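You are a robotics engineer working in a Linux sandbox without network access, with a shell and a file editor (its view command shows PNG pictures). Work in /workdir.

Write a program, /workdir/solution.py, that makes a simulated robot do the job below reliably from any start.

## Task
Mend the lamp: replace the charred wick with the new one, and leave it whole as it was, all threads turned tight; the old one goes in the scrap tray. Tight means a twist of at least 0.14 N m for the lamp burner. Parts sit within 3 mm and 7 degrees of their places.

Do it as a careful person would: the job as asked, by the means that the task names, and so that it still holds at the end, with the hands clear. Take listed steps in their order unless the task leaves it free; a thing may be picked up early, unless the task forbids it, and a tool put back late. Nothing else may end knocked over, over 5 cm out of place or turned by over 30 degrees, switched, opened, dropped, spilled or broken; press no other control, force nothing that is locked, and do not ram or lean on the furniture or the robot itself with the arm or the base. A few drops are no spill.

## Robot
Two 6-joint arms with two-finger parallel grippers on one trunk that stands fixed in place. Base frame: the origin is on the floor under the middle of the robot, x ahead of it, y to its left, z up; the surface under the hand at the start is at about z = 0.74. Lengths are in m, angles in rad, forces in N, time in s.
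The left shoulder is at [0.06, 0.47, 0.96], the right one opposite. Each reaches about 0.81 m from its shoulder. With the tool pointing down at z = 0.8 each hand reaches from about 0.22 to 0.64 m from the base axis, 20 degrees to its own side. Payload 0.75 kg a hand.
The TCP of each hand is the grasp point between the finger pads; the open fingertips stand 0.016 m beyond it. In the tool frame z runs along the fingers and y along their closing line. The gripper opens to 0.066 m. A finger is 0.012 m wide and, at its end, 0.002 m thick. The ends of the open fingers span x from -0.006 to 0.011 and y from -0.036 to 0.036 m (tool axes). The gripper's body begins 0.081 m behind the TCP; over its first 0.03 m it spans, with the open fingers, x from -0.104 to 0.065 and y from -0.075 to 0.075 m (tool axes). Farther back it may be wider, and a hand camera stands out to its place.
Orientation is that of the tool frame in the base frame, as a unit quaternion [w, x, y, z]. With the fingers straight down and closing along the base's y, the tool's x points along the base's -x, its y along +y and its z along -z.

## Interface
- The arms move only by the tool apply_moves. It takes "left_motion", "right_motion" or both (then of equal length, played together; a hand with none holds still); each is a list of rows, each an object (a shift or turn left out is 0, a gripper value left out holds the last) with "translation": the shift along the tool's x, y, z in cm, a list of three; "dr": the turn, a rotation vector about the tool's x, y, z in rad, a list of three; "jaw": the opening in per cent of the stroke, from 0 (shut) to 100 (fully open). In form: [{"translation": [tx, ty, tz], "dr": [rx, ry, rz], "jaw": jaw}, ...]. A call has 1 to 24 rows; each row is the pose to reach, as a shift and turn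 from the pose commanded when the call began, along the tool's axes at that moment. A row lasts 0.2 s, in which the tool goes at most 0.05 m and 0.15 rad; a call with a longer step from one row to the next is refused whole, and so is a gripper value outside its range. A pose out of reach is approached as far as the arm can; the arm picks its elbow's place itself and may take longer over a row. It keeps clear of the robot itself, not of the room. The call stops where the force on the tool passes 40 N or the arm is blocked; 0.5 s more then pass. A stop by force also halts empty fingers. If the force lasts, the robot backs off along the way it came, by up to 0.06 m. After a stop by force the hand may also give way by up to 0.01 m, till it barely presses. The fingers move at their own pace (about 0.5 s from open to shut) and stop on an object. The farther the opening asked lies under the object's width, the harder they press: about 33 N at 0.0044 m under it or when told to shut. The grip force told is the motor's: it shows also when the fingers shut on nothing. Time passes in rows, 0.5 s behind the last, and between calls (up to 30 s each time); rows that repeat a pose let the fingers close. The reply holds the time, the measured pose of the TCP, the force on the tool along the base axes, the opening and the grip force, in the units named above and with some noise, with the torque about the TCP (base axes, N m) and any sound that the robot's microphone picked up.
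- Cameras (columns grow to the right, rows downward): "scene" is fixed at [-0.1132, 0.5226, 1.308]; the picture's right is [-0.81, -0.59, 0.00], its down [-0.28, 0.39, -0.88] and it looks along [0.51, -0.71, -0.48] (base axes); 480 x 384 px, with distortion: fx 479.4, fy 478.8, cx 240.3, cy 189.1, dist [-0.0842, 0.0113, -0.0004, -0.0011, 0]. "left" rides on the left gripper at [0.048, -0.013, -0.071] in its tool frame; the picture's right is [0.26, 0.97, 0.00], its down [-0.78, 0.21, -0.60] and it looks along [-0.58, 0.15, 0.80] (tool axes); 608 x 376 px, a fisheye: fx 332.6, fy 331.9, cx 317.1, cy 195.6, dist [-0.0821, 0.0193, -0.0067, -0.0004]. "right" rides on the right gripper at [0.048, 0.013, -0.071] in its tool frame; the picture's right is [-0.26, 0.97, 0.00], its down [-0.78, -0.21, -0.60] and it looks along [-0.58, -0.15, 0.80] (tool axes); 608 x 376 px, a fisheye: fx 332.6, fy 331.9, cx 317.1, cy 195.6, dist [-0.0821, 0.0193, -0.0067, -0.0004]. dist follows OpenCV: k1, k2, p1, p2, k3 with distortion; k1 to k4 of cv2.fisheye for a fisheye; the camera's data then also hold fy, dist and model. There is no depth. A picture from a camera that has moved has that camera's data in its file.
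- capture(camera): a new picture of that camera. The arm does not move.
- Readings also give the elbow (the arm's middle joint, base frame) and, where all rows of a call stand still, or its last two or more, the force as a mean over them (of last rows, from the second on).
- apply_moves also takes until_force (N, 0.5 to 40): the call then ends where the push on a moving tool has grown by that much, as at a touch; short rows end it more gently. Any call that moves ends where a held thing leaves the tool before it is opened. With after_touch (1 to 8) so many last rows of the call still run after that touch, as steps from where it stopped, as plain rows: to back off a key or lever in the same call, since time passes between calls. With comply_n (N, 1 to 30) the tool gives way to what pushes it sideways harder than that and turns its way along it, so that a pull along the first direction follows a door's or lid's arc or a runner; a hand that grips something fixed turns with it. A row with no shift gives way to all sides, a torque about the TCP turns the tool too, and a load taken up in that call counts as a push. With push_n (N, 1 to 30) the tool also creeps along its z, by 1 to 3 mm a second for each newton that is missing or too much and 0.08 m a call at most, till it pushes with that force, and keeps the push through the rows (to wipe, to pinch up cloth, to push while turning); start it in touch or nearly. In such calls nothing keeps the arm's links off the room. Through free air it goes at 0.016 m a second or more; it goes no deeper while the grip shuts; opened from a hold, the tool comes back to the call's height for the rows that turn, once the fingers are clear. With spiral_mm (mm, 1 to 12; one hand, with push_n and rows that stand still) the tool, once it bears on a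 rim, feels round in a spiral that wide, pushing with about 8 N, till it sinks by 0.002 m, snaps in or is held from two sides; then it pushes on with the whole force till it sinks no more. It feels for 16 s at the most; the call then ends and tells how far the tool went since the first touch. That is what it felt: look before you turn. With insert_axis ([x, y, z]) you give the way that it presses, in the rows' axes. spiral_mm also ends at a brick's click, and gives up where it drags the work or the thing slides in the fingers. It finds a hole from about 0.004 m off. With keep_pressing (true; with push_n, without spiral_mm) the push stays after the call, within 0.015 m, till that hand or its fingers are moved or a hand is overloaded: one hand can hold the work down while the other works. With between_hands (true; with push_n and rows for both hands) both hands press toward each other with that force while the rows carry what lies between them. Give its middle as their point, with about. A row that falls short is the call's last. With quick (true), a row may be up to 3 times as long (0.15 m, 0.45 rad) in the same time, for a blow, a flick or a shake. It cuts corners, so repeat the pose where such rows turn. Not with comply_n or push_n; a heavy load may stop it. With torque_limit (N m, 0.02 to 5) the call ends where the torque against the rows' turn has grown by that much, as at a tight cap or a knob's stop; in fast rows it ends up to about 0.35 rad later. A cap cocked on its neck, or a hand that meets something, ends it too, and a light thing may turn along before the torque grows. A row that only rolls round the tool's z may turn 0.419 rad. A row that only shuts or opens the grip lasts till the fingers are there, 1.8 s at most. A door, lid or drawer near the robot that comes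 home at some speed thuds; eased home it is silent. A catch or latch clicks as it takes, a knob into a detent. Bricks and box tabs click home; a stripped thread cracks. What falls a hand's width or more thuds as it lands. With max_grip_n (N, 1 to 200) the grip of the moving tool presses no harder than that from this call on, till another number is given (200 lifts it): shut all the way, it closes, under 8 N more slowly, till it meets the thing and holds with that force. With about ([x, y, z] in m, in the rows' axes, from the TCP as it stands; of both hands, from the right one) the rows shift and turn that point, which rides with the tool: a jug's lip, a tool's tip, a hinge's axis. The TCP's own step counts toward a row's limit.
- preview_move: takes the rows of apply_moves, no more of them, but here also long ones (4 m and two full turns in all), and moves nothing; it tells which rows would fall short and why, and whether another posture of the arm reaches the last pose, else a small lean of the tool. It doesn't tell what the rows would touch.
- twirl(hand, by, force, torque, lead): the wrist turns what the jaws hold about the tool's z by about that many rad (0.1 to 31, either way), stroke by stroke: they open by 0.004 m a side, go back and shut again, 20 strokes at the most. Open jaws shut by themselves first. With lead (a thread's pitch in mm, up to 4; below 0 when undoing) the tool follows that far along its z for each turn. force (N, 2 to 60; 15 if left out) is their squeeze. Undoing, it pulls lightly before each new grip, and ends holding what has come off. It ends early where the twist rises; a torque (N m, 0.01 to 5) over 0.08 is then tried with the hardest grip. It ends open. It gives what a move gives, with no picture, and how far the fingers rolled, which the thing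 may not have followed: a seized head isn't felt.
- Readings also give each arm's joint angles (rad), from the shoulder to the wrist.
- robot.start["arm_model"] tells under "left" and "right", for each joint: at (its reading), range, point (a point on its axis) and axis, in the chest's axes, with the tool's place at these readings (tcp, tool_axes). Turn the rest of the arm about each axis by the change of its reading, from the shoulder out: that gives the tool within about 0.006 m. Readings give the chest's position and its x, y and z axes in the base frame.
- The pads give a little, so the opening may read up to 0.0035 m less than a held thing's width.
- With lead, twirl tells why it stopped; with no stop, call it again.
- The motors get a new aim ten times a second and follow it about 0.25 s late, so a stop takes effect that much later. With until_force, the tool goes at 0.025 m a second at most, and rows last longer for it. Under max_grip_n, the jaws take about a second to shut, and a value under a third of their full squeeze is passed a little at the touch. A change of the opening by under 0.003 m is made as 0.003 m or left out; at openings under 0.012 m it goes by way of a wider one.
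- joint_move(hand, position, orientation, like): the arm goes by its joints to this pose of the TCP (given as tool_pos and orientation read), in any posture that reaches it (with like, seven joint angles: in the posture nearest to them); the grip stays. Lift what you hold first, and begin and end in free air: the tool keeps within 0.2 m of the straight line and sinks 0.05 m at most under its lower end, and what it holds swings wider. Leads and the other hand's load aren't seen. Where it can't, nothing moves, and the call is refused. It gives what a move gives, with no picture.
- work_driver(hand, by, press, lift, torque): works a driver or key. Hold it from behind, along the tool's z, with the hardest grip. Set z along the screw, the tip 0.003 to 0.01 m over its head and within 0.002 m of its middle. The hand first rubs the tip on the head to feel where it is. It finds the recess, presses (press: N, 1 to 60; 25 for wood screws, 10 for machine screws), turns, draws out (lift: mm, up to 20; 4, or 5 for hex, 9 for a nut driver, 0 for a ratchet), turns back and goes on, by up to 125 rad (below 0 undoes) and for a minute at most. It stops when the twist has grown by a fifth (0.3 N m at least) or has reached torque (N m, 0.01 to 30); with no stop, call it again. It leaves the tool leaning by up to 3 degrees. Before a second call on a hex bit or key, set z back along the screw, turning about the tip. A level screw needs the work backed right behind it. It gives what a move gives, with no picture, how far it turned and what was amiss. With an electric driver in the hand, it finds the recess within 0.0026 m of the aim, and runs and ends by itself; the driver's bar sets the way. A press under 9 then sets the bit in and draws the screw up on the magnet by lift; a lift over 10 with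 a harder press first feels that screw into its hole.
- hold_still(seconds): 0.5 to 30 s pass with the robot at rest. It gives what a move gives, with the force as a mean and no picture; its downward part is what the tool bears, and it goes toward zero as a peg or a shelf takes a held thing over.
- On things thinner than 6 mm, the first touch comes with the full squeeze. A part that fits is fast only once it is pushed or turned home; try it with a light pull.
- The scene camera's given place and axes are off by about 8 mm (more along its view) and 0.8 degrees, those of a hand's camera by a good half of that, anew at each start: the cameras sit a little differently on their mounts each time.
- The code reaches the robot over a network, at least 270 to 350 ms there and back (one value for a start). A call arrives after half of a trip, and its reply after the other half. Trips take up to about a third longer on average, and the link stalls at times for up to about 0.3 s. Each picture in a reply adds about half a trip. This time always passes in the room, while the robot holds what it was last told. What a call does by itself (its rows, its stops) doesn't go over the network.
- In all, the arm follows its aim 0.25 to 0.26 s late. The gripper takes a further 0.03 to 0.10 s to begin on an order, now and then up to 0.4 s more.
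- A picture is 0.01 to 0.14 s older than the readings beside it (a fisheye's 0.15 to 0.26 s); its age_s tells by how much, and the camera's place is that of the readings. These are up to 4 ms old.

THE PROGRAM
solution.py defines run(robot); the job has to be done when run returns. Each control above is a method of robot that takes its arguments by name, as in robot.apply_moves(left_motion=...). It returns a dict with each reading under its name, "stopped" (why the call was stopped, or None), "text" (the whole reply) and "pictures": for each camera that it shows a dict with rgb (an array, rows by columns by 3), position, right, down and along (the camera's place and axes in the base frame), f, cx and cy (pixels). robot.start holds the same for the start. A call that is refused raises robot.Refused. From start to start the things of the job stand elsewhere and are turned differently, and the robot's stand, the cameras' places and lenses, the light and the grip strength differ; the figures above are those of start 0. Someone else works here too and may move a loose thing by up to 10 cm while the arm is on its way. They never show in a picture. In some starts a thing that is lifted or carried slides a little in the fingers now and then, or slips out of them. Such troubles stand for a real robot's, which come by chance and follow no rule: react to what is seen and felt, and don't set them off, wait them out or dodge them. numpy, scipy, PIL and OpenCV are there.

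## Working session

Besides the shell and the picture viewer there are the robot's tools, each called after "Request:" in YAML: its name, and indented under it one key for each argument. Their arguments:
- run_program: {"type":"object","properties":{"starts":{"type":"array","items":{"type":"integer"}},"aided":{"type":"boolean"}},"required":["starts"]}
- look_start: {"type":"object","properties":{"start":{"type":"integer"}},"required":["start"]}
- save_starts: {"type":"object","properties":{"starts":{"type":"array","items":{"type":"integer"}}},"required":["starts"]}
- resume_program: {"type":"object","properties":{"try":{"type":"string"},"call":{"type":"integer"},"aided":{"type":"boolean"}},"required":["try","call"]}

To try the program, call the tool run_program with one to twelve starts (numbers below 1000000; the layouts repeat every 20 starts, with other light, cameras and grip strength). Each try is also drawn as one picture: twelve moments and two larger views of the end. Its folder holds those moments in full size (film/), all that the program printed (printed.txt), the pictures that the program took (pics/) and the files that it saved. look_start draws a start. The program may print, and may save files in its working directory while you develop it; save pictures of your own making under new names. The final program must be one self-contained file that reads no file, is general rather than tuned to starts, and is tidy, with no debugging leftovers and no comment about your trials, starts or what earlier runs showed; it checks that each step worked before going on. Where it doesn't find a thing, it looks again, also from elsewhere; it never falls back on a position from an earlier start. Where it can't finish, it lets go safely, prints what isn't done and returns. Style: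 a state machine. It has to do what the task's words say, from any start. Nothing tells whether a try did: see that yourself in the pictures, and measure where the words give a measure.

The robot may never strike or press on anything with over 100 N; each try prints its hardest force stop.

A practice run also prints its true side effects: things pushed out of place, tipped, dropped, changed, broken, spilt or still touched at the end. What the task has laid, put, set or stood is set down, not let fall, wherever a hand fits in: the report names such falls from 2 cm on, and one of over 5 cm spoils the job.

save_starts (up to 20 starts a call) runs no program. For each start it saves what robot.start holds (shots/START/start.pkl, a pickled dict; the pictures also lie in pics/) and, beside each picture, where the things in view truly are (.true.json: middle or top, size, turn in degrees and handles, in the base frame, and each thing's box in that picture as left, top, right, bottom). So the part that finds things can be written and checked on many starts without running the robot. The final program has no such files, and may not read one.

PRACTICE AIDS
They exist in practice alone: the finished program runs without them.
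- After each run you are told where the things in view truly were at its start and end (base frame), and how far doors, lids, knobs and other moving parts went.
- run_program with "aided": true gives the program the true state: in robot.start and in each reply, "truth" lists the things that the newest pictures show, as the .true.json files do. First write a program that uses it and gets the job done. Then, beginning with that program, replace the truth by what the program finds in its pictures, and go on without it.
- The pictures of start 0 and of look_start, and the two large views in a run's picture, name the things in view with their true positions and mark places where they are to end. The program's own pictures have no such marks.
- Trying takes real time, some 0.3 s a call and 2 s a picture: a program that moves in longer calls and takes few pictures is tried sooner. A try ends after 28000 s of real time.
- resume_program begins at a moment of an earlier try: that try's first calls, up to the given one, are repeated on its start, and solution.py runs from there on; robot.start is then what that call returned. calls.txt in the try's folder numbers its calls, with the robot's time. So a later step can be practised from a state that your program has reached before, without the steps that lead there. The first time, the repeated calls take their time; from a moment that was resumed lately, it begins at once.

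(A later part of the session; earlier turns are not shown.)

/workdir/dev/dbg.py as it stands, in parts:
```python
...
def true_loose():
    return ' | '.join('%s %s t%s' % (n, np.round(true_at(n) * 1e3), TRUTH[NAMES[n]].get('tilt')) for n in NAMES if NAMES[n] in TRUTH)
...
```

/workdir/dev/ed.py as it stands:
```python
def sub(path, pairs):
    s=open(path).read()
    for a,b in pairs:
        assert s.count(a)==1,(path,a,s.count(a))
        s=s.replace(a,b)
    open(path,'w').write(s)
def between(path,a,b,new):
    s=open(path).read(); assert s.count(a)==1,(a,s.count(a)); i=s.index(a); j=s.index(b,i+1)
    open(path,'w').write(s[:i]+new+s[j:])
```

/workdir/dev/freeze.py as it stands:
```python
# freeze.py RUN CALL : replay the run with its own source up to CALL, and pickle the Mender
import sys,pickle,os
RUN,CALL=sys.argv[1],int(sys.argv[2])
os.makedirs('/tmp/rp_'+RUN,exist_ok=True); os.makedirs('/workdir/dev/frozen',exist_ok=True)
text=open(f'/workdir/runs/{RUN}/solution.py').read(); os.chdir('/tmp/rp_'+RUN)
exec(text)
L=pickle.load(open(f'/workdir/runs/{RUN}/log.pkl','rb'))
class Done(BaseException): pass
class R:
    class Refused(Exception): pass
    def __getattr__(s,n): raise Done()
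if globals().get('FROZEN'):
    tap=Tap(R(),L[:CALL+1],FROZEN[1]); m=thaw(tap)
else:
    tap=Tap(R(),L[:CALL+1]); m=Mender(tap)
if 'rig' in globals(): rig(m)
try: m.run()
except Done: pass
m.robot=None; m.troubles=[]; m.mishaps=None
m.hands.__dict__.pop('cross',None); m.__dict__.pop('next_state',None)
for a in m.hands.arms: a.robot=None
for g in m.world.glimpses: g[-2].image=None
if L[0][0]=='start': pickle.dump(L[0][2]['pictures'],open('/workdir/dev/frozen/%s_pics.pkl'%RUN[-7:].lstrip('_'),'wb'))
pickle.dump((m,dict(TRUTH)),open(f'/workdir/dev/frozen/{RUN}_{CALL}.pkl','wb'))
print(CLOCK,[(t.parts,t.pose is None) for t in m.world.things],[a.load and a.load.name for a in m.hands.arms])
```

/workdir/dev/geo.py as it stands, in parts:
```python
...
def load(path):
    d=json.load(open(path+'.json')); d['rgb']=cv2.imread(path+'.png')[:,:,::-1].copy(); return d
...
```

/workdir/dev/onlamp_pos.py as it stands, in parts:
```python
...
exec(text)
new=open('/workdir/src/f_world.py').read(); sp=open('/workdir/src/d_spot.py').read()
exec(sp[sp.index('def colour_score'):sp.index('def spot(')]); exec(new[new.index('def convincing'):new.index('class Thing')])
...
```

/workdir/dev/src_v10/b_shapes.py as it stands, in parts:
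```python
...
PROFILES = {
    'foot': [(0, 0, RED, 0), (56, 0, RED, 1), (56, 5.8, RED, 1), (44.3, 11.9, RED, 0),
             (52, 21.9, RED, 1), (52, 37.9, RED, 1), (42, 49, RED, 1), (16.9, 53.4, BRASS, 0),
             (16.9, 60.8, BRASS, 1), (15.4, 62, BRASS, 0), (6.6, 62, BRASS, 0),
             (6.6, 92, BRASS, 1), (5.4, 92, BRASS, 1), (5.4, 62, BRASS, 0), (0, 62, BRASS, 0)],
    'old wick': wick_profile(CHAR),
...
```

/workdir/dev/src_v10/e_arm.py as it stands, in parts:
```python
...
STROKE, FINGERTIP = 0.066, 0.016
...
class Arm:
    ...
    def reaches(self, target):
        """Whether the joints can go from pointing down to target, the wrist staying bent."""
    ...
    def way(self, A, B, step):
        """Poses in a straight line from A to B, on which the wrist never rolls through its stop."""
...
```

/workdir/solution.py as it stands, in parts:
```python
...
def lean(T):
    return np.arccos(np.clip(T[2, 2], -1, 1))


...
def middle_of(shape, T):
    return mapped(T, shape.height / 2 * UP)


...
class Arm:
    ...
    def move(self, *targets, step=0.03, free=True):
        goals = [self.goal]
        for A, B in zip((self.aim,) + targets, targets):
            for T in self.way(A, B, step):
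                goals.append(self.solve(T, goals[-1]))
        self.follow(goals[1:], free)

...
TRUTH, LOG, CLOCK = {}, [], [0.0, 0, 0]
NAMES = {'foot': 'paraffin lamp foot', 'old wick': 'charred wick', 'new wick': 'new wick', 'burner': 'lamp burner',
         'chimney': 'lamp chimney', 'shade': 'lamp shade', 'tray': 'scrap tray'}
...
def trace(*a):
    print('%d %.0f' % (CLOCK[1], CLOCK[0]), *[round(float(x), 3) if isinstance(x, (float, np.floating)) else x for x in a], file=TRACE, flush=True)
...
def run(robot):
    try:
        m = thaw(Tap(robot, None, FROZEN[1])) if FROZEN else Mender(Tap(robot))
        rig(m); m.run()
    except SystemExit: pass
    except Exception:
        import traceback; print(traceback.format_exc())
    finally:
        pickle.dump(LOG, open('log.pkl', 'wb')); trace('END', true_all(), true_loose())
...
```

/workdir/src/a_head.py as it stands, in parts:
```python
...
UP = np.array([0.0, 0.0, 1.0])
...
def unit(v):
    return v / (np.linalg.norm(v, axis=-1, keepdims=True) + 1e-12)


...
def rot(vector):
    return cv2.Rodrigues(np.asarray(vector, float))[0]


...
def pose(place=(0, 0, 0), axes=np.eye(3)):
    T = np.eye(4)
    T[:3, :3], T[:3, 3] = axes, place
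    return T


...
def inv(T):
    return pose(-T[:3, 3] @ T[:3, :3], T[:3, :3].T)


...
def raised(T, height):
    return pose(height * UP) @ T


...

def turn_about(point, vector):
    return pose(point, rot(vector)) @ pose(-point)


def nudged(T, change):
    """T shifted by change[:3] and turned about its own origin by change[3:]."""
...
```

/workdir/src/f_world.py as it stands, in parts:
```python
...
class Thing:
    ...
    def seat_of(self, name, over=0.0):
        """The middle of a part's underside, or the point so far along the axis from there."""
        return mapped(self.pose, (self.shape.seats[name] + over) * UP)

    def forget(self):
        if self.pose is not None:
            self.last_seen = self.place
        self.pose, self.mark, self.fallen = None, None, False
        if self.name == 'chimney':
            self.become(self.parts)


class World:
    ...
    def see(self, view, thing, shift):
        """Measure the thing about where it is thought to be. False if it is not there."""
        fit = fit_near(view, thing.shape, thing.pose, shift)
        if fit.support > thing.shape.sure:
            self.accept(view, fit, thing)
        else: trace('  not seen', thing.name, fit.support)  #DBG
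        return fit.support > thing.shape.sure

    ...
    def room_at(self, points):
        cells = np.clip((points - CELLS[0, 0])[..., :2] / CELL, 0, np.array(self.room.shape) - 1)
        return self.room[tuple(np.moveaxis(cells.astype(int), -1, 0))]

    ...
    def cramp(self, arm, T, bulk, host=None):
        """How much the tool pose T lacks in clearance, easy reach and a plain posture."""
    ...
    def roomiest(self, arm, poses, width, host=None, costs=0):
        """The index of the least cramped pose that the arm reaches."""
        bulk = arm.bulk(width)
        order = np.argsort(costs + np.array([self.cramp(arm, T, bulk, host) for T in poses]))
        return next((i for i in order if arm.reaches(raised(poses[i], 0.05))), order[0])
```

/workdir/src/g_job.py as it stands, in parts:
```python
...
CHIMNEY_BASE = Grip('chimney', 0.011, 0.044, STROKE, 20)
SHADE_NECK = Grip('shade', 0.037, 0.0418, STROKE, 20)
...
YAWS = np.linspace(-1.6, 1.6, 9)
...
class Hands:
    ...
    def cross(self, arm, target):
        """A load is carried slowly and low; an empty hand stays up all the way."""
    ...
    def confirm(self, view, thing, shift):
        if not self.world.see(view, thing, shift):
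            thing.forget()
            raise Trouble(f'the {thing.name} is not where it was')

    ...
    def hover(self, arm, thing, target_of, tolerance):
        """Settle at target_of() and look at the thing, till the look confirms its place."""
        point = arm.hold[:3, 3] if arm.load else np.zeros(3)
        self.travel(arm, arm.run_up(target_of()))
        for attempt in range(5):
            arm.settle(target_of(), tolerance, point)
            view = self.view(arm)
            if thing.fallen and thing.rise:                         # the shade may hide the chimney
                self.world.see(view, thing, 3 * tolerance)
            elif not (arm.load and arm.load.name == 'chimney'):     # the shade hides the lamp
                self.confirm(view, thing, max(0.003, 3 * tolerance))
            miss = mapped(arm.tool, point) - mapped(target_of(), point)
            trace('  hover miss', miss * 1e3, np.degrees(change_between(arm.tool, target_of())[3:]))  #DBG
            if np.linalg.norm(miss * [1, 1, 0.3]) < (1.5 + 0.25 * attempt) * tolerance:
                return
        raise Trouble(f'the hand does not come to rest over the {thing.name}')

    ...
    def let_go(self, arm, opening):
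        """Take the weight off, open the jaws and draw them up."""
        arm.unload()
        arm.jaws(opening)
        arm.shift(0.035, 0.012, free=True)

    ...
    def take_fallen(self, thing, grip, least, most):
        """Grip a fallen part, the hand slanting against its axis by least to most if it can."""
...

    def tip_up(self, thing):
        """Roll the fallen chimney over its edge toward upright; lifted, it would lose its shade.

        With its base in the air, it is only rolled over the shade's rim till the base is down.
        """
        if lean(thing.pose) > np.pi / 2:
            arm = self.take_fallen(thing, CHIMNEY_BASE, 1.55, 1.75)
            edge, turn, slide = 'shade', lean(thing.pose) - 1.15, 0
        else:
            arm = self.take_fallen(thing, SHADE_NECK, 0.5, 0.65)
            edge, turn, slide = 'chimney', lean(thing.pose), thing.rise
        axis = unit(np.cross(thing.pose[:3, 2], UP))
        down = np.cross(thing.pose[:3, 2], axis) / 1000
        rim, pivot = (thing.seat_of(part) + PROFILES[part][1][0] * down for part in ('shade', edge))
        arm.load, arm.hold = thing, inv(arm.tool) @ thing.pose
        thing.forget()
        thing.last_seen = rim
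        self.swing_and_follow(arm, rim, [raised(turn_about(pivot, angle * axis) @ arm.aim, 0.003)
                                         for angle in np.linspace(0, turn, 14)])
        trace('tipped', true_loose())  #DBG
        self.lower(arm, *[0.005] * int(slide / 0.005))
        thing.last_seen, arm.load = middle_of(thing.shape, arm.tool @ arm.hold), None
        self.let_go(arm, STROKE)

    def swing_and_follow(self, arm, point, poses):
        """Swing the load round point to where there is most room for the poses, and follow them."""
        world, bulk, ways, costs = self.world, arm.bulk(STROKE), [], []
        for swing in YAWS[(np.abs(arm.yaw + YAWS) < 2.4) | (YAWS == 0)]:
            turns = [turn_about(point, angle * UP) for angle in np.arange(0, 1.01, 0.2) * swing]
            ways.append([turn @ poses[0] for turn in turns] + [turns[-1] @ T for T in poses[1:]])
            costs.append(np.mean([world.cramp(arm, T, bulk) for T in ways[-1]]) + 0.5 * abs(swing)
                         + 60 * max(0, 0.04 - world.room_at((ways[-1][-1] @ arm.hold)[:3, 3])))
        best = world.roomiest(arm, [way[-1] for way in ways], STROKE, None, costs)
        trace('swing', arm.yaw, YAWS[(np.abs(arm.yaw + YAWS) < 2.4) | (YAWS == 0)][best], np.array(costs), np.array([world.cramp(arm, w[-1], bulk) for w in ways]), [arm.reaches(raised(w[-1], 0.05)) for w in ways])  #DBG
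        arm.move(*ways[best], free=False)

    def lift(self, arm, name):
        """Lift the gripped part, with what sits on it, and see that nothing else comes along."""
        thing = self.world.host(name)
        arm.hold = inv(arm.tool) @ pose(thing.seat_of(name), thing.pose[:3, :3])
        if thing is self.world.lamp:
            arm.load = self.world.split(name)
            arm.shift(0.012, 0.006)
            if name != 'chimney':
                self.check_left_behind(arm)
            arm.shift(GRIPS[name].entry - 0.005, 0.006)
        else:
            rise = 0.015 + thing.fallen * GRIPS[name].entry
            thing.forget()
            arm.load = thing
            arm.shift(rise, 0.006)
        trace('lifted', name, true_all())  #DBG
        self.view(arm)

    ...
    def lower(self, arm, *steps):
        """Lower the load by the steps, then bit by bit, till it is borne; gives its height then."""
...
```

View /workdir/runs/052_start165/film.png

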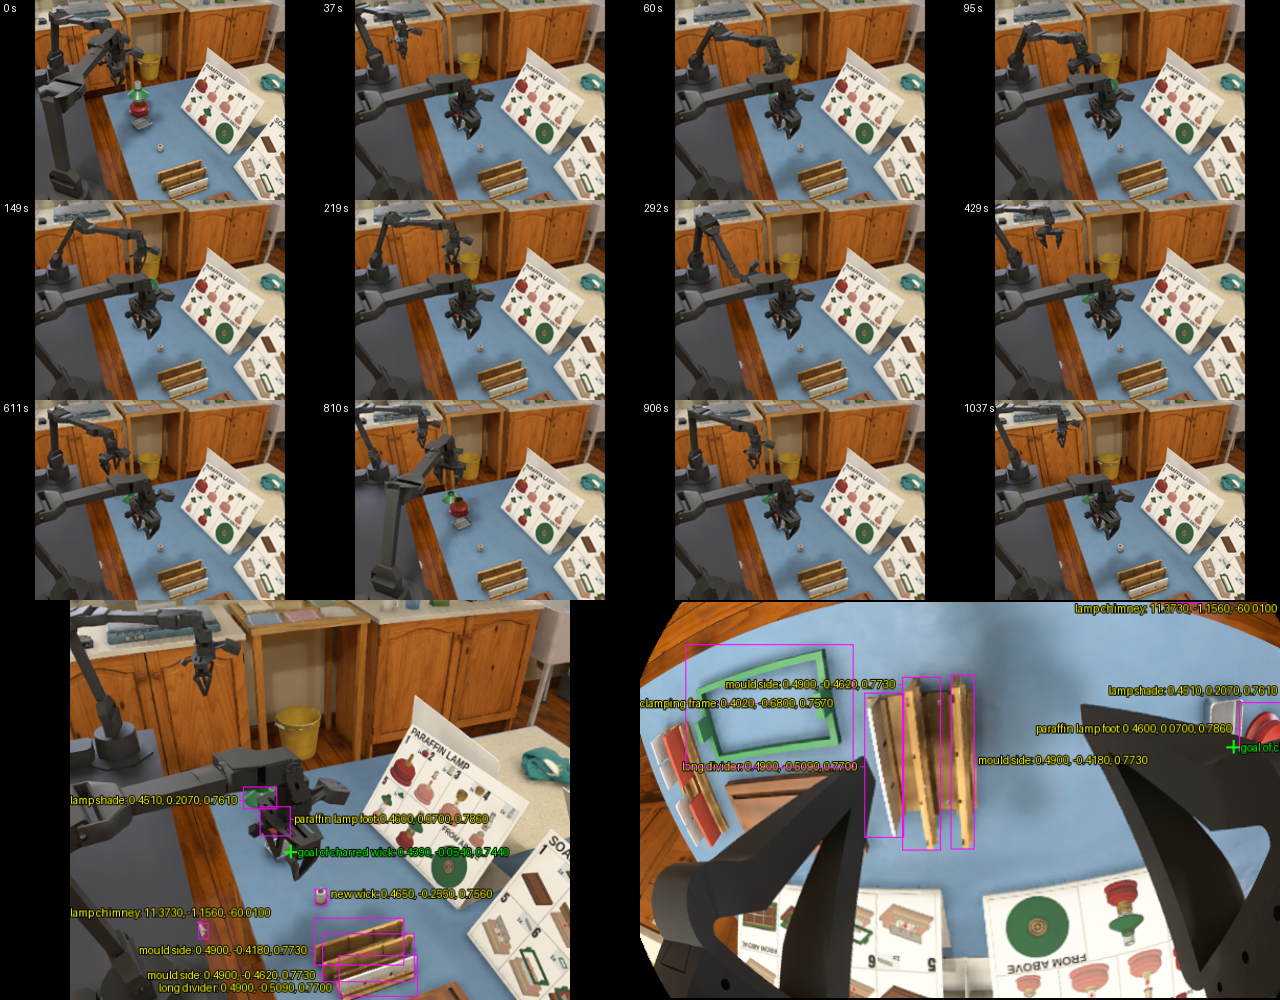

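```bash
cd /workdir && python3 dev/freeze.py 052_start165 107; sed -n '105,110p' runs/052_start165/calls.txt; python3 - <<'EOF'
exec(open('/workdir/dev/ed.py').read())
sub('/workdir/src/g_job.py',[('''        arm.move(*ways[best], free=False)
''','''        for T in ways[best][:-1]: arm.move(T, free=False); arm.robot.capture(camera=arm.name); trace('  piece', np.round((arm.tool - arm.aim)[:3, 3] * 1e3), arm.lift, 'model', np.round(middle_of(arm.load.shape, arm.tool @ arm.hold) * 1e3), np.degrees(lean(arm.tool @ arm.hold)), TRUTH[NAMES['chimney']]['centre'], TRUTH[NAMES['chimney']]['tilt'], TRUTH[NAMES['shade']]['centre'], TRUTH[NAMES['shade']]['tilt'])  #DBG
        ways[best] = ways[best][-1:]  #DBG
        arm.move(*ways[best], free=False)
''')])
EOF
python3 build.py dev 052_start165 107 stand_up; sed -i 's/^        rig(m); m.run()/        rig(m); m.search = m.move_chimney = m.take_off_burner = lambda: m.finish; m.run()/' solution.py
```

```text
[251.8, 107, 0] [(['foot', 'old wick', 'burner'], False), (['new wick'], False), (['tray'], False), (['chimney', 'shade'], False)] [None, None]
105 249.9 s apply_moves
106 251.8 s apply_moves
107 252.2 s capture
108 259.9 s apply_moves
109 265.6 s apply_moves
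110 266.7 s apply_moves
2094 lines
```

Request:
resume_program:
  try: "052_start165"
  call: 107
  aided: true

```text
start 165: the program ran to its end; ended at 332 s after 62 calls; force stops 0; side effects: none; picture: runs/053_start165/film.png
truly, at the start (base frame, m): new wick middle [0.465, -0.255, 0.756], turned -116.0 degrees; lamp chimney middle [0.46, 0.07, 0.872], turned -90.0 degrees; lamp shade middle [0.46, 0.07, 0.88], turned -90.0 degrees; lamp burner middle [0.46, 0.07, 0.81], turned -90.0 degrees; lamp scrap top [0.439, -0.054, 0.744], turned -166.0 degrees; paraffin lamp foot middle [0.46, 0.07, 0.786], turned -90.0 degrees; scrap tray middle [0.439, -0.054, 0.751], turned -166.0 degrees
truly, at the end (base frame, m): new wick middle [0.465, -0.255, 0.756], turned -116.0 degrees; lamp chimney middle [0.442, 0.282, 0.766], turned -83.0 degrees; lamp shade middle [0.451, 0.235, 0.787], turned -146.0 degrees; lamp burner middle [0.46, 0.07, 0.81], turned -90.0 degrees; charred wick middle [0.46, 0.069, 0.818], turned -90.0 degrees; lamp scrap top [0.439, -0.054, 0.744], turned -166.0 degrees; mould side middle [0.49, -0.418, 0.773], turned 180.0 degrees; mould side middle [0.49, -0.462, 0.773], turned 180.0 degrees; long divider middle [0.49, -0.509, 0.77], turned 0.0 degrees; clamping frame middle [0.402, -0.68, 0.757], turned -90.0 degrees; paraffin lamp foot middle [0.46, 0.07, 0.786], turned -90.0 degrees
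Not done: the old wick is not seen in the tray; the new wick is not in; chimney and shade are not on.
```

```bash
cd /workdir && head -50 runs/053_start165/trace.txt | cut -c1-260; ls runs/053_start165/pics | head -40; cat dev/pv2.py
```

```text
107 252 STATE stand_up
112 262   seen l chimney 0.478 moved [-2.76 -1.57] res [0. 0. 0.] [38.52 34.6 ] err [-0.64  5.76] mark None
113 264 pick shade left pitch, yaw [0.07 1.19] of [-0.75  1.19]
116 271   settle [ 0.35 -0.39 -0.78]
117 271   not seen chimney 0.06
117 271   hover miss [ 0.35 -0.39 -0.78] [0.25 0.02 0.02]
120 277 closed shade 0.041 [-0.26 -0.51  0.42] [ 0.62 -0.23  1.52] lift 1.9 foot [460.  70. 740.] y-90.0 t0 | old [ 0. -1.  0.] t0 | bur [0. 0. 0.] t0 y-90.0
120 277 swing 1.246 -0.8 [ 2.64  1.2   1.07  1.74  8.16 10.71  8.46] [ 1.56  1.2   1.23 12.45 13.47 21.11 19.98] [np.True_, np.False_, np.True_, np.True_, np.True_, False, False]
122 278   piece [0. 0. 3.] -1.2 model [540. 178. 789.] 64.595 [0.532, 0.168, 0.786] 65 [0.567, 0.194, 0.808] 74
124 280   piece [-0.  0. -3.] -1.2 model [535. 183. 784.] 64.529 [0.532, 0.17, 0.783] 68 [0.565, 0.196, 0.802] 74
126 282   piece [ 0.  1. -3.] 1.9 model [532. 190. 783.] 64.568 [0.528, 0.171, 0.783] 68 [0.563, 0.198, 0.802] 74
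128 284   piece [-1.  0. -3.] -1.2 model [529. 196. 784.] 64.854 [0.524, 0.172, 0.783] 68 [0.562, 0.199, 0.802] 74
130 285   piece [-0. -1. -3.] 0.1 model [528. 202. 784.] 64.634 [0.522, 0.172, 0.782] 69 [0.562, 0.199, 0.802] 74
132 287   piece [-0. -1. -3.] 0.2 model [528. 208. 784.] 64.601 [0.52, 0.172, 0.782] 69 [0.562, 0.2, 0.802] 74
134 289   piece [ -2.   2. -10.] -4.6 model [521. 212. 782.] 60.783 [0.485, 0.205, 0.766] 98 [0.554, 0.204, 0.802] 70
136 291   piece [-3.  1. -9.] -3.2 model [516. 211. 786.] 55.656 [0.444, 0.271, 0.766] 98 [0.547, 0.204, 0.809] 65
138 293   piece [-3.  1. -8.] -4.6 model [511. 212. 790.] 50.814 [0.444, 0.271, 0.766] 98 [0.54, 0.205, 0.815] 60
140 295   piece [-3.  1. -8.] -4.0 model [506. 212. 793.] 45.443 [0.444, 0.271, 0.766] 98 [0.532, 0.205, 0.821] 54
142 297   piece [-2.  1. -7.] -3.8 model [501. 213. 796.] 40.605 [0.444, 0.271, 0.766] 98 [0.525, 0.206, 0.826] 50
144 298   piece [-3.  2. -6.] -4.5 model [495. 213. 799.] 35.796 [0.444, 0.271, 0.766] 98 [0.517, 0.207, 0.831] 45
146 300   piece [-2.  0. -6.] -4.2 model [490. 212. 800.] 30.564 [0.444, 0.271, 0.766] 98 [0.508, 0.206, 0.833] 40
148 302   piece [-3.  0. -5.] -4.0 model [484. 212. 801.] 25.6 [0.444, 0.271, 0.766] 98 [0.499, 0.207, 0.836] 35
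150 304   piece [-3.  1. -5.] -5.4 model [478. 213. 802.] 20.502 [0.444, 0.271, 0.766] 98 [0.489, 0.208, 0.838] 30
152 306   piece [-3.  1. -5.] -5.0 model [473. 214. 802.] 15.754 [0.444, 0.271, 0.766] 98 [0.481, 0.209, 0.839] 25
154 308   piece [-2.  0. -2.] 2.3 model [467. 213. 804.] 10.456 [0.444, 0.271, 0.766] 98 [0.472, 0.21, 0.841] 20
156 310   piece [-2.  0. -1.] 3.1 model [462. 214. 804.] 5.554 [0.444, 0.271, 0.766] 98 [0.464, 0.211, 0.841] 15
157 312 tipped foot [460.  70. 740.] t0 | old wick [460.  69. 802.] t0 | new wick [ 465. -255.  740.] t0 | burner [460.  70. 794.] t0 | chimney [444. 271. 718.] t98 | shade [456. 212. 805.] t10 | tray [439. -54. 740.] t0
158 313   lower 5.0 height -4.799 off [-1.61  0.58  0.43] lift 3.7 foot [460.  70. 740.] y-90.0 t0 | old [ 0. -1.  0.] t0 | bur [0. 0. 0.] t0 y-90.0
159 314   lower 5.0 height -11.027 off [-2.17  1.05 -0.69] lift 3.8 foot [460.  70. 740.] y-90.0 t0 | old [ 0. -1.  0.] t0 | bur [0. 0. 0.] t0 y-90.0
160 316   lower 5.0 height -15.971 off [-2.77  1.09 -0.63] lift 3.7 foot [460.  70. 740.] y-90.0 t0 | old [ 0. -1.  0.] t0 | bur [0. 0. 0.] t0 y-90.0
161 317   lower 5.0 height -21.358 off [-3.26  1.44 -0.98] lift 4.0 foot [460.  70. 740.] y-90.0 t0 | old [ 0. -1.  0.] t0 | bur [0. 0. 0.] t0 y-90.0
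162 318   lower 5.0 height -27.535 off [-4.07  2.25 -2.08] lift 4.4 foot [460.  70. 740.] y-90.0 t0 | old [ 0. -1.  0.] t0 | bur [0. 0. 0.] t0 y-90.0
163 320   lower 5.0 height -27.677 off [ 0.34 -1.97  2.53] lift 4.0 foot [460.  70. 740.] y-90.0 t0 | old [ 0. -1.  0.] t0 | bur [0. 0. 0.] t0 y-90.0
164 321   lower 3.0 height -28.185 off [ 1.39 -3.06  4.98] lift 6.3 foot [460.  70. 740.] y-90.0 t0 | old [ 0. -1.  0.] t0 | bur [0. 0. 0.] t0 y-90.0
167 325 STATE <lambda>
169 332 END foot [460.  70. 740.] y-90.0 t0 | old [ 0. -1.  0.] t0 | bur [0. 0. 0.] t0 y-90.0 foot [460.  70. 740.] t0 | old wick [460.  69. 802.] t0 | new wick [ 465. -255.  740.] t0 | burner [460.  70. 794.] t0 | chimney [442. 282. 717.] t98 | shade [451. 23
139_left.json
139_left.png
145_left.json
145_left.png
151_left.json
151_left.png
156_left.json
156_left.png
158_left.json
158_left.png
160_left.json
160_left.png
163_left.json
163_left.png
165_left.json
165_left.png
167_left.json
167_left.png
169_left.json
169_left.png
171_left.json
171_left.png
173_left.json
173_left.png
175_left.json
175_left.png
177_left.json
177_left.png
180_left.json
180_left.png
182_left.json
182_left.png
184_left.json
184_left.png
186_left.json
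186_left.png
188_left.json
188_left.png
190_left.json
190_left.png
# pv2.py RUN CALL... : montage of the pictures captured at these calls of a traced run (a-b for a range)
import sys,pickle,cv2,numpy as np
L=pickle.load(open(f'runs/{sys.argv[1]}/log.pkl','rb'))
calls=[]
for a in sys.argv[2:]:
    lo,hi=(a.split('-')*2)[:2]; calls+=[i for i in range(int(lo),int(hi)+1) if L[i][0]=='capture']
ims=[]
for i in calls:
    im=np.ascontiguousarray(np.asarray(L[i][2]['pictures'][L[i][1]['camera']]['rgb'])[:,:,::-1]); im=cv2.resize(im,(456,282))
    cv2.putText(im,f"{i} {L[i][1]['camera']}",(5,22),0,0.7,(0,255,255),2); ims.append(im)
n=3 if len(ims)>4 else 2
ims+=[np.zeros_like(ims[0])]*(-len(ims)%n)
cv2.imwrite('view/a.png',np.vstack([np.hstack(ims[i:i+n]) for i in range(0,len(ims),n)]))
```

```bash
cd /workdir && python3 - <<'EOF'
exec(open('dev/ed.py').read())
sub('src/a_head.py',[('''def turn_about(point, vector):
    return pose(point, rot(vector)) @ pose(-point)


''','')])
between('src/g_job.py','    def tip_up(self, thing):','    def lift(self, arm, name):','''    def tip_up(self, thing):
        """Roll the fallen chimney over its edge toward upright; lifted, it would lose its shade.

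        With its base in the air, it is only rolled over the shade's rim till the base is down,
        having first been swung round on that rim to where there is room for this.
        """
        if lean(thing.pose) > np.pi / 2:
            arm = self.take_fallen(thing, CHIMNEY_BASE, 1.55, 1.75)
            edge, turn, slide = 'shade', lean(thing.pose) - 1.15, 0
            swings = [0] + [swing for swing in YAWS if abs(arm.yaw + swing) < 2.4]
        else:
            arm = self.take_fallen(thing, SHADE_NECK, 0.5, 0.65)
            edge, turn, slide, swings = 'chimney', lean(thing.pose), thing.rise, [0]
        axis = unit(np.cross(thing.pose[:3, 2], UP))
        pivot = (thing.seat_of(edge)
                 + PROFILES[edge][1][0] / 1000 * np.cross(thing.pose[:3, 2], axis))
        start, arm.hold = pose(-pivot) @ arm.aim, inv(arm.tool) @ thing.pose
        thing.forget()
        arm.load, thing.last_seen = thing, pivot
        shares = np.clip(np.linspace((0, -0.5), (3, 1), 19), 0, 1)
        ways = [[pose(pivot + 0.003 * UP, rot(a * swing * UP) @ rot(b * turn * axis)) @ start
                 for a, b in shares] for swing in swings]
        best = self.world.roomiest_way(arm, ways, 0.5 * np.abs(swings))
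        trace('swing', arm.yaw, swings[best], np.array(swings), np.array([self.world.cramp(arm, w[-1], arm.bulk(STROKE)) for w in ways]), [bool(arm.reaches(raised(w[-1], 0.05))) for w in ways])  #DBG
        arm.move(*ways[best], free=False)
        trace('tipped', true_loose())  #DBG
        self.lower(arm, *[0.005] * int(slide / 0.005))
        arm.load, thing.last_seen = None, middle_of(thing.shape, arm.tool @ arm.hold)
        self.let_go(arm, STROKE)

''')
open('src/f_world.py','a').write('''
    def roomiest_way(self, arm, ways, costs):
        """The index of the least cramped list of poses that ends with the load over bare table."""
        bulk, ends = arm.bulk(STROKE), np.array([way[-1] for way in ways])
        costs = (costs + [np.mean([self.cramp(arm, T, bulk) for T in way]) for way in ways]
                 + 60 * np.maximum(0, 0.04 - self.room_at((ends @ arm.hold)[:, :3, 3])))
        return self.roomiest(arm, ends, STROKE, None, costs)
''')
EOF
python3 -c "
import numpy as np; print(np.clip(np.linspace((0, -0.5), (3, 1), 19), 0, 1).T.round(2))"
python3 build.py dev 051_start162 419 stand_up
```

```text
[[0.   0.17 0.33 0.5  0.67 0.83 1.   1.   1.   1.   1.   1.   1.   1.
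  1.   1.   1.   1.   1.  ]
 [0.   0.   0.   0.   0.   0.   0.   0.08 0.17 0.25 0.33 0.42 0.5  0.58
  0.67 0.75 0.83 0.92 1.  ]]
2089 lines
```

Request:
resume_program:
  try: "051_start162"
  call: 419
  aided: true

```text
start 162: the program ran to its end; ended at 835 s after 75 calls; force stops 0; side effects: none; picture: runs/054_start162/film.png
truly, at the start (base frame, m): new wick middle [0.34, 0.037, 0.756], turned -130.0 degrees; lamp chimney middle [0.36, 0.17, 0.872], turned -90.0 degrees; lamp shade middle [0.36, 0.17, 0.88], turned -90.0 degrees; lamp burner middle [0.36, 0.17, 0.81], turned -90.0 degrees; lamp scrap top [0.344, -0.07, 0.744], turned -58.0 degrees; paraffin lamp foot middle [0.36, 0.17, 0.786], turned -90.0 degrees; scrap tray middle [0.344, -0.07, 0.751], turned -58.0 degrees; mould side middle [0.39, -0.319, 0.773], turned 180.0 degrees; mould side middle [0.39, -0.363, 0.773], turned 180.0 degrees; leaflet middle [0.679, -0.012, 0.873], turned -95.0 degrees
truly, at the end (base frame, m): new wick middle [0.36, 0.17, 0.818], turned -118.0 degrees; lamp chimney middle [0.237, 0.105, 0.78], turned -12.0 degrees; lamp shade middle [0.254, -0.007, 0.761], turned 47.0 degrees; lamp burner middle [0.36, 0.17, 0.81], turned -168.0 degrees; charred wick middle [0.345, -0.07, 0.76], turned -102.0 degrees; lamp scrap top [0.344, -0.071, 0.744], turned -58.0 degrees; paraffin lamp foot middle [0.36, 0.17, 0.786], turned -90.0 degrees; scrap tray middle [0.344, -0.071, 0.751], turned -58.0 degrees; mould side middle [0.39, -0.363, 0.773], turned 180.0 degrees; long divider middle [0.39, -0.409, 0.77], turned 0.0 degrees; mould side middle [0.39, -0.319, 0.773], turned 180.0 degrees; clamping frame middle [0.302, -0.58, 0.757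], turned -90.0 degrees; mould base middle [0.47, -0.58, 0.748], turned -90.0 degrees; mould end middle [0.329, -0.757, 0.769], turned -90.0 degrees
stand_up: out of reach
recover: out of reach
recover: out of reach
recover: out of reach
recover: out of reach
recover: out of reach
recover: out of reach
recover: out of reach
recover: out of reach
recover: out of reach
recover: out of reach
recover: out of reach
recover: out of reach
recover: out of reach
recover: out of reach
recover: out of reach
recover: out of reach
recover: out of reach
recover: out of reach
recover: out of reach
Not done: chimney and shade are not on.
```

```bash
cd /workdir && head -30 runs/054_start162/trace.txt | cut -c1-520; python3 - <<'EOF'
import pickle
L=pickle.load(open('/workdir/runs/054_start162/log.pkl','rb'))
for i in range(430,438): print(i,L[i][0],L[i][2].get('text','')[:900].replace('\n',' | '),'\n')
EOF
```

```text
419 739 STATE stand_up
423 748   seen l chimney 0.47 moved [1.15 1.21] res [0. 0. 0.] [-31.12 -32.42] err [-1.74 -1.03] mark None
424 750 pick chimney left pitch, yaw [-0.53 -1.25] of [-0.75 -1.25]
427 756   settle [-1.02  0.36  0.41]
428 756   seen l chimney 0.449 moved [-0.31 -0.47] res [0. 0. 0.] [-31.27 -32.27] err [-2.21 -1.34] mark None
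428 756   hover miss [-0.69  0.8   0.4 ] [ 0.03 -0.06  0.18]
431 762 closed chimney 0.043 [ 0.22 -0.22 -0.57] [ 0.34 -0.36 -1.02] lift 0.2 foot [360. 170. 740.] y-90.0 t0 | new [0. 0. 0.] t0 | bur [0. 0. 0.] t0 y-168.0
431 762 swing -0.867 0.8 [ 0.  -1.2 -0.8 -0.4  0.   0.4  0.8  1.2  1.6] [12.66  3.3  12.79 13.25 12.66 13.19 12.98 13.68 14.28] [True, False, True, True, True, True, True, False, True]
433 771   out of reach _elbow: [0.0611, -0.4699, 1.2661]
left joints allow a turn about the tool's z of: [0.175, -2.618]
chest position: [-0.0, 0.0001, 0.9599]
chest axes: [[1.0, 0.0, 0.0], [0.0, 1.0, 0.0], [0.0, 0.0, 1.0]]
433 771 TROUBLE out of reach foot [360. 170. 740.] y-90.0 t0 | new [0. 0. 0.] t0 | bur [0. 0. 0.] t0 y-168.0 foot [360. 170. 740.] t0 | old wick [345. -70. 744.] t0 | new wick [360. 170. 802.] t0 | burner [360. 170. 794.] t0 | chimney [255. 111. 731.] t70 | shade [254.  -5. 740.] t180 | tray [344. -71. 740.] t0
433 771 STATE recover
436 774   out of reach ght_elbow: [0.0601, -0.47, 1.266]
left joints allow a turn about the tool's z of: [0.175, -2.443]
chest position: [-0.0, 0.0001, 0.9599]
chest axes: [[1.0, 0.0, 0.0], [0.0, 1.0, 0.0], [0.0, 0.0, 1.0]]
436 774 TROUBLE out of reach foot [360. 170. 740.] y-90.0 t0 | new [0. 0. 0.] t0 | bur [0. 0. 0.] t0 y-168.0 foot [360. 170. 740.] t0 | old wick [345. -70. 744.] t0 | new wick [360. 170. 802.] t0 | burner [360. 170. 794.] t0 | chimney [254. 109. 722.] t72 | shade [254.  -7. 740.] t180 | tray [344. -71. 740.] t0
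436 774 STATE recover
439 777   out of reach ght_elbow: [0.0601, -0.47, 1.266]
left joints allow a turn about the tool's z of: [0.349, -2.443]
chest position: [-0.0, 0.0001, 0.9599]
chest axes: [[1.0, 0.0, 0.0], [0.0, 1.0, 0.0], [0.0, 0.0, 1.0]]
439 777 TROUBLE out of reach foot [360. 170. 740.] y-90.0 t0 | new [0. 0. 0.] t0 | bur [0. 0. 0.] t0 y-168.0 foot [360. 170. 740.] t0 | old wick [345. -70. 744.] t0 | new wick [360. 170. 802.] t0 | burner [360. 170. 794.] t0 | chimney [254. 109. 722.] t72 | shade [254.  -7. 740.] t180 | tray [344. -71. 740.] t0
439 777 STATE recover
442 780   out of reach right_elbow: [0.0601, -0.47, 1.266]
left joints allow a turn about the tool's z of: [0.0, -2.443]
chest position: [-0.0, 0.0001, 0.9599]
chest axes: [[1.0, 0.0, 0.0], [0.0, 1.0, 0.0], [0.0, 0.0, 1.0]]
430 apply_moves time_s: 759.9 | left_tool_pos: [0.2623, 0.0817, 0.8297] | left_orientation: [-0.101, 0.893, 0.36, 0.252] | left_force: [-0.7, 2.2, -0.3] | left_torque: [-0.03, -0.02, 0.11] | left_gripper_width: 0.066 | left_finger_force: 0.0 | left_joint angles: [1.302, 0.642, 0.0, 1.51, -0.496, 1.311, -0.866] | left_elbow: [0.1199, 0.2511, 1.165] | right_tool_pos: [0.3609, -0.397, 1.0383] | right_orientation: [0.027, -0.145, 0.989, -0.013] | right_force: [3.7, 2.1, 0.5] | right_torque: [-0.05, 0.02, -0.11] | right_gripper_width: 0.066 | right_finger_force: 0.2 | right_joint angles: [0.258, -0.192, 0.0, 1.857, -0.033, 1.428, -0.03] | right_elbow: [0.0611, -0.4699, 1.2661] | left joints allow a turn about the tool's z of: [2.094, -3.84] | chest position: [-0.0, 0.0001, 0.9599] | chest axes: [[1.0, 0.0, 0.0], [0.0, 1.0, 0.0], [0.0, 0.0, 1.0]] 

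431 apply_moves time_s: 761.7 | left_tool_pos: [0.2624, 0.0813, 0.8296] | left_orientation: [-0.101, 0.893, 0.359, 0.251] | left_force: [-0.1, 1.0, 0.2] | left_mean force: [-0.53, -0.26, 0.22] | left_torque: [-0.14, -0.08, 0.02] | left_gripper_width: 0.0428 | left_finger_force: 18.9 | left_joint angles: [1.302, 0.642, 0.0, 1.51, -0.496, 1.306, -0.867] | left_elbow: [0.1199, 0.2511, 1.165] | right_tool_pos: [0.3609, -0.3971, 1.0383] | right_orientation: [0.027, -0.145, 0.989, -0.013] | right_force: [3.4, 2.2, 0.4] | right_mean force: [3.17, 1.55, 0.41] | right_torque: [-0.05, 0.03, -0.06] | right_gripper_width: 0.066 | right_finger_force: 0.0 | right_joint angles: [0.258, -0.192, 0.0, 1.857, -0.033, 1.428, -0.03] | right_elbow: [0.0611, -0.4699, 1.2661] | left joints allow a turn about the tool's z of: [2.094, -3.84] | chest position: [-0.0, 0.0001, 0.9599] | chest axes: [[1.0, 0.0, 0.0], [0.0, 1.0, 0.0], [0.0, 0.0, 1.0]] 

432 apply_moves time_s: 767.5 | left_tool_pos: [0.2513, 0.1313, 0.8115] | left_orientation: [-0.01, 0.711, 0.702, 0.024] | left_force: [3.5, -7.5, -4.0] | left_torque: [0.11, -0.02, 0.03] | left_gripper_width: 0.0428 | left_finger_force: 19.1 | left_joint angles: [1.077, 0.405, 0.0, 1.901, -0.052, 0.869, -0.475] | left_elbow: [0.142, 0.3181, 1.212] | right_tool_pos: [0.3608, -0.3972, 1.0384] | right_orientation: [0.027, -0.145, 0.989, -0.013] | right_force: [2.7, 1.1, 0.5] | right_torque: [-0.01, 0.01, -0.11] | right_gripper_width: 0.066 | right_finger_force: 0.2 | right_joint angles: [0.258, -0.194, 0.0, 1.859, -0.033, 1.428, -0.03] | right_elbow: [0.0611, -0.4699, 1.2661] | left joints allow a turn about the tool's z of: [2.443, -3.491] | chest position: [-0.0, 0.0001, 0.9599] | chest axes: [[1.0, 0.0, 0.0], [0.0, 1.0, 0.0], [0.0, 0.0, 1.0]] 

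433 apply_moves time_s: 770.9 | left_tool_pos: [0.2498, 0.1583, 0.7779] | left_orientation: [0.175, 0.695, 0.678, -0.161] | left_force: [0.5, -1.6, 2.5] | left_torque: [0.12, -0.07, 0.07] | left_gripper_width: 0.0428 | left_finger_force: 18.2 | left_joint angles: [0.866, 0.335, 0.0, 2.346, 1.33, 0.302, -1.991] | left_elbow: [0.1601, 0.352, 1.224] | left hand out of reach, approached as far as the arm can: row 13 (row 13: the arm would meet the robot's body; short by 0.007 m and 0.087 rad) | right_tool_pos: [0.3607, -0.3973, 1.0385] | right_orientation: [0.027, -0.145, 0.989, -0.013] | right_force: [2.7, 0.9, 0.4] | right_torque: [-0.02, -0.01, -0.05] | right_gripper_width: 0.066 | right_finger_force: 0.0 | right_joint angles: [0.258, -0.194, 0.0, 1.859, -0.033, 1.428, -0.03] | right_elbow: [0.0611, -0.4699, 1.2661] | left joints allow a turn about the tool's z of: [0.175, -2.618] | chest position: [-0.0, 0.0001, 0.9599] | chest axes: [[1.0, 0 

434 apply_moves time_s: 772.0 | left_tool_pos: [0.2489, 0.1584, 0.7777] | left_orientation: [0.177, 0.695, 0.677, -0.163] | left_force: [0.7, -1.3, 0.7] | left_torque: [0.1, -0.05, 0.1] | left_gripper_width: 0.0428 | left_finger_force: 18.4 | left_joint angles: [0.866, 0.335, 0.0, 2.351, 1.361, 0.304, -2.025] | left_elbow: [0.1609, 0.3518, 1.224] | right_tool_pos: [0.3607, -0.3973, 1.0385] | right_orientation: [0.027, -0.145, 0.989, -0.013] | right_force: [2.4, 1.6, 0.7] | right_torque: [-0.03, 0.0, -0.07] | right_gripper_width: 0.066 | right_finger_force: 0.0 | right_joint angles: [0.258, -0.194, 0.0, 1.859, -0.033, 1.428, -0.03] | right_elbow: [0.0611, -0.4699, 1.2661] | left joints allow a turn about the tool's z of: [0.349, -2.443] | chest position: [-0.0, 0.0001, 0.9599] | chest axes: [[1.0, 0.0, 0.0], [0.0, 1.0, 0.0], [0.0,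 0.0, 1.0]] 

435 apply_moves time_s: 773.0 | left_tool_pos: [0.2488, 0.1586, 0.7776] | left_orientation: [0.177, 0.693, 0.68, -0.163] | left_force: [1.4, -1.4, -1.2] | left_mean force: [0.92, -1.15, -0.44] | left_torque: [-0.05, 0.02, -0.07] | left_gripper_width: 0.0588 | left_finger_force: 0.1 | left_joint angles: [0.866, 0.335, 0.0, 2.351, 1.361, 0.304, -2.019] | left_elbow: [0.1609, 0.3518, 1.224] | right_tool_pos: [0.3607, -0.3973, 1.0385] | right_orientation: [0.027, -0.145, 0.989, -0.013] | right_force: [1.7, 1.5, 0.1] | right_mean force: [2.19, 1.03, 0.15] | right_torque: [0.0, 0.02, -0.06] | right_gripper_width: 0.066 | right_finger_force: 0.0 | right_joint angles: [0.258, -0.194, 0.0, 1.859, -0.033, 1.428, -0.03] | right_elbow: [0.0611, -0.4699, 1.2661] | left joints allow a turn about the tool's z of: [0.349, -2.443] | chest position: [-0.0, 0.0001, 0.9599] | chest axes: [[1.0, 0.0, 0.0], [0.0, 1.0, 0.0], [0.0, 0.0, 1.0]] 

436 apply_moves time_s: 774.0 | left_tool_pos: [0.2471, 0.1589, 0.7773] | left_orientation: [0.174, 0.699, 0.674, -0.165] | left_force: [-1.3, 0.2, -0.2] | left_torque: [-0.01, -0.14, 0.05] | left_gripper_width: 0.0588 | left_finger_force: 0.1 | left_joint angles: [0.866, 0.335, 0.0, 2.351, 1.342, 0.311, -2.014] | left_elbow: [0.1609, 0.3518, 1.224] | left hand out of reach, approached as far as the arm can: row 1 (row 1: the arm would meet the robot's body; short by 0.013 m and 0.122 rad) | right_tool_pos: [0.3607, -0.3973, 1.0385] | right_orientation: [0.027, -0.145, 0.989, -0.013] | right_force: [3.0, 1.0, -0.1] | right_torque: [0.01, -0.01, -0.06] | right_gripper_width: 0.066 | right_finger_force: 0.0 | right_joint angles: [0.258, -0.194, 0.0, 1.859, -0.033, 1.428, -0.03] | right_elbow: [0.0601, -0.47, 1.266] | left joints allow a turn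 about the tool's z of: [0.175, -2.443] | chest position: [-0.0, 0.0001, 0.9599] | chest axes: [[1.0, 0.0 

437 apply_moves time_s: 775.0 | left_tool_pos: [0.2472, 0.1568, 0.7787] | left_orientation: [0.179, 0.694, 0.676, -0.171] | left_force: [1.8, -2.7, 0.1] | left_torque: [0.06, -0.06, 0.09] | left_gripper_width: 0.0588 | left_finger_force: 0.1 | left_joint angles: [0.862, 0.335, 0.0, 2.353, 1.391, 0.319, -2.054] | left_elbow: [0.1609, 0.3518, 1.224] | right_tool_pos: [0.3607, -0.3973, 1.0386] | right_orientation: [0.027, -0.145, 0.989, -0.013] | right_force: [1.2, 0.6, -0.6] | right_torque: [-0.04, -0.01, -0.06] | right_gripper_width: 0.066 | right_finger_force: 0.1 | right_joint angles: [0.258, -0.194, 0.0, 1.859, -0.033, 1.428, -0.03] | right_elbow: [0.0601, -0.47, 1.266] | left joints allow a turn about the tool's z of: [0.349, -2.443] | chest position: [-0.0, 0.0001, 0.9599] | chest axes: [[1.0, 0.0, 0.0], [0.0, 1.0, 0.0], [0.0, 0.0, 1.0]] 
```

View /workdir/runs/054_start162/film.png

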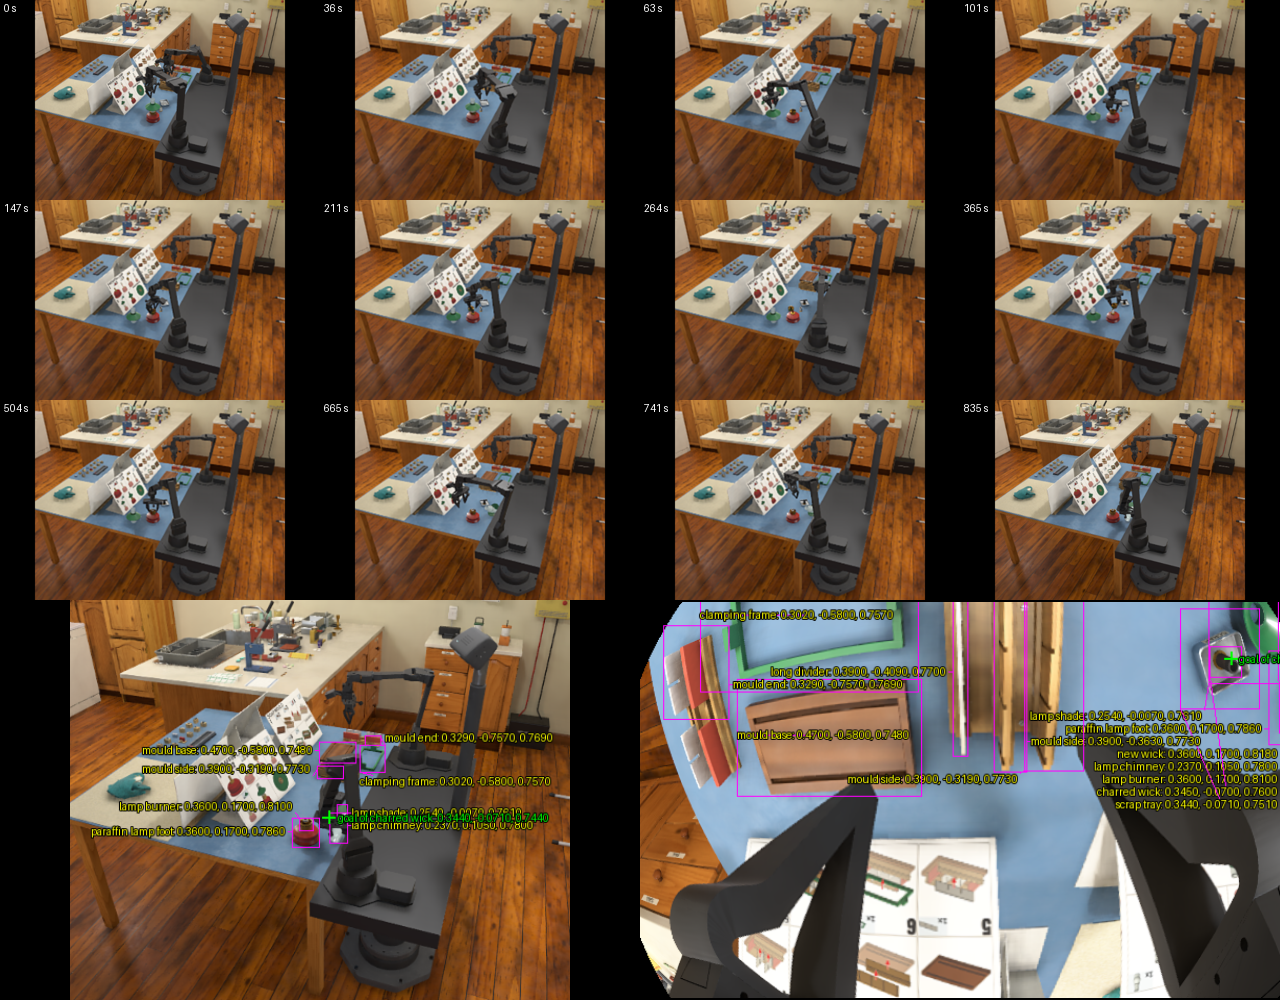

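```bash
cd /workdir && cp dev/src_v10/*.py src/ && python3 - <<'EOF'
exec(open('dev/ed.py').read())
sub('src/g_job.py',[('''            if not (arm.load and arm.load.name == 'chimney'):       # the shade hides the lamp
                self.confirm(view, thing, max(0.003, 3 * tolerance))
''','''            if thing.fallen and thing.rise:                         # the shade may hide the chimney
                self.world.see(view, thing, 3 * tolerance)
            elif not (arm.load and arm.load.name == 'chimney'):     # the shade hides the lamp
                self.confirm(view, thing, max(0.003, 3 * tolerance))
''')])
EOF
python3 build.py dev 051_start162 419 stand_up
```

```text
2076 lines
```

Request:
resume_program:
  try: "051_start162"
  call: 419
  aided: true

```text
start 162: the program ran to its end; ended at 2145 s after 664 calls; force stops 0; side effects: none; picture: runs/055_start162/film.png
truly, at the start (base frame, m): new wick middle [0.34, 0.037, 0.756], turned -130.0 degrees; lamp chimney middle [0.36, 0.17, 0.872], turned -90.0 degrees; lamp shade middle [0.36, 0.17, 0.88], turned -90.0 degrees; lamp burner middle [0.36, 0.17, 0.81], turned -90.0 degrees; lamp scrap top [0.344, -0.07, 0.744], turned -58.0 degrees; paraffin lamp foot middle [0.36, 0.17, 0.786], turned -90.0 degrees; scrap tray middle [0.344, -0.07, 0.751], turned -58.0 degrees; mould side middle [0.39, -0.319, 0.773], turned 180.0 degrees; mould side middle [0.39, -0.363, 0.773], turned 180.0 degrees; leaflet middle [0.679, -0.012, 0.873], turned -95.0 degrees
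truly, at the end (base frame, m): new wick middle [0.361, 0.171, 0.818], turned -119.0 degrees; lamp chimney middle [0.314, 0.1, 0.806], turned -96.0 degrees; lamp shade middle [0.313, 0.098, 0.814], turned -99.0 degrees; lamp burner middle [0.361, 0.171, 0.81], turned -169.0 degrees; charred wick middle [0.345, -0.07, 0.76], turned -102.0 degrees; lamp scrap top [0.344, -0.071, 0.744], turned -58.0 degrees; mould side middle [0.39, -0.363, 0.773], turned 180.0 degrees; long divider middle [0.39, -0.409, 0.77], turned 0.0 degrees; mould side middle [0.39, -0.319, 0.773], turned 180.0 degrees; clamping frame middle [0.302, -0.58, 0.757], turned -90.0 degrees; mould base middle [0.47, -0.58, 0.748], turned -90.0 degrees; paraffin lamp foot middle [0.361, 0.171, 0.786], turned -91.0 degrees; scrap tray middle [0.344, -0.071, 0.751], turned -58.0 degrees; mould end middle [0.329, -0.757, 0.769], turned -90.0 degrees
move_chimney: the chimney is not where it was
move_chimney: the chimney is not where it was
move_chimney: the chimney is not where it was
move_chimney: the chimney is not where it was
move_chimney: the chimney is not where it was
move_chimney: the chimney is not where it was
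move_chimney: the chimney is not where it was
move_chimney: the chimney is not where it was
move_chimney: the chimney is not where it was
move_chimney: the chimney is not where it was
move_chimney: the chimney is not where it was
move_chimney: the chimney is not where it was
move_chimney: the chimney is not where it was
move_chimney: the chimney is not where it was
move_chimney: the chimney is not where it was
move_chimney: the chimney is not where it was
move_chimney: the chimney is not where it was
move_chimney: the chimney is not where it was
move_chimney: the chimney is not where it was
move_chimney: the chimney is not where it was
Not done: chimney and shade are not on.
```

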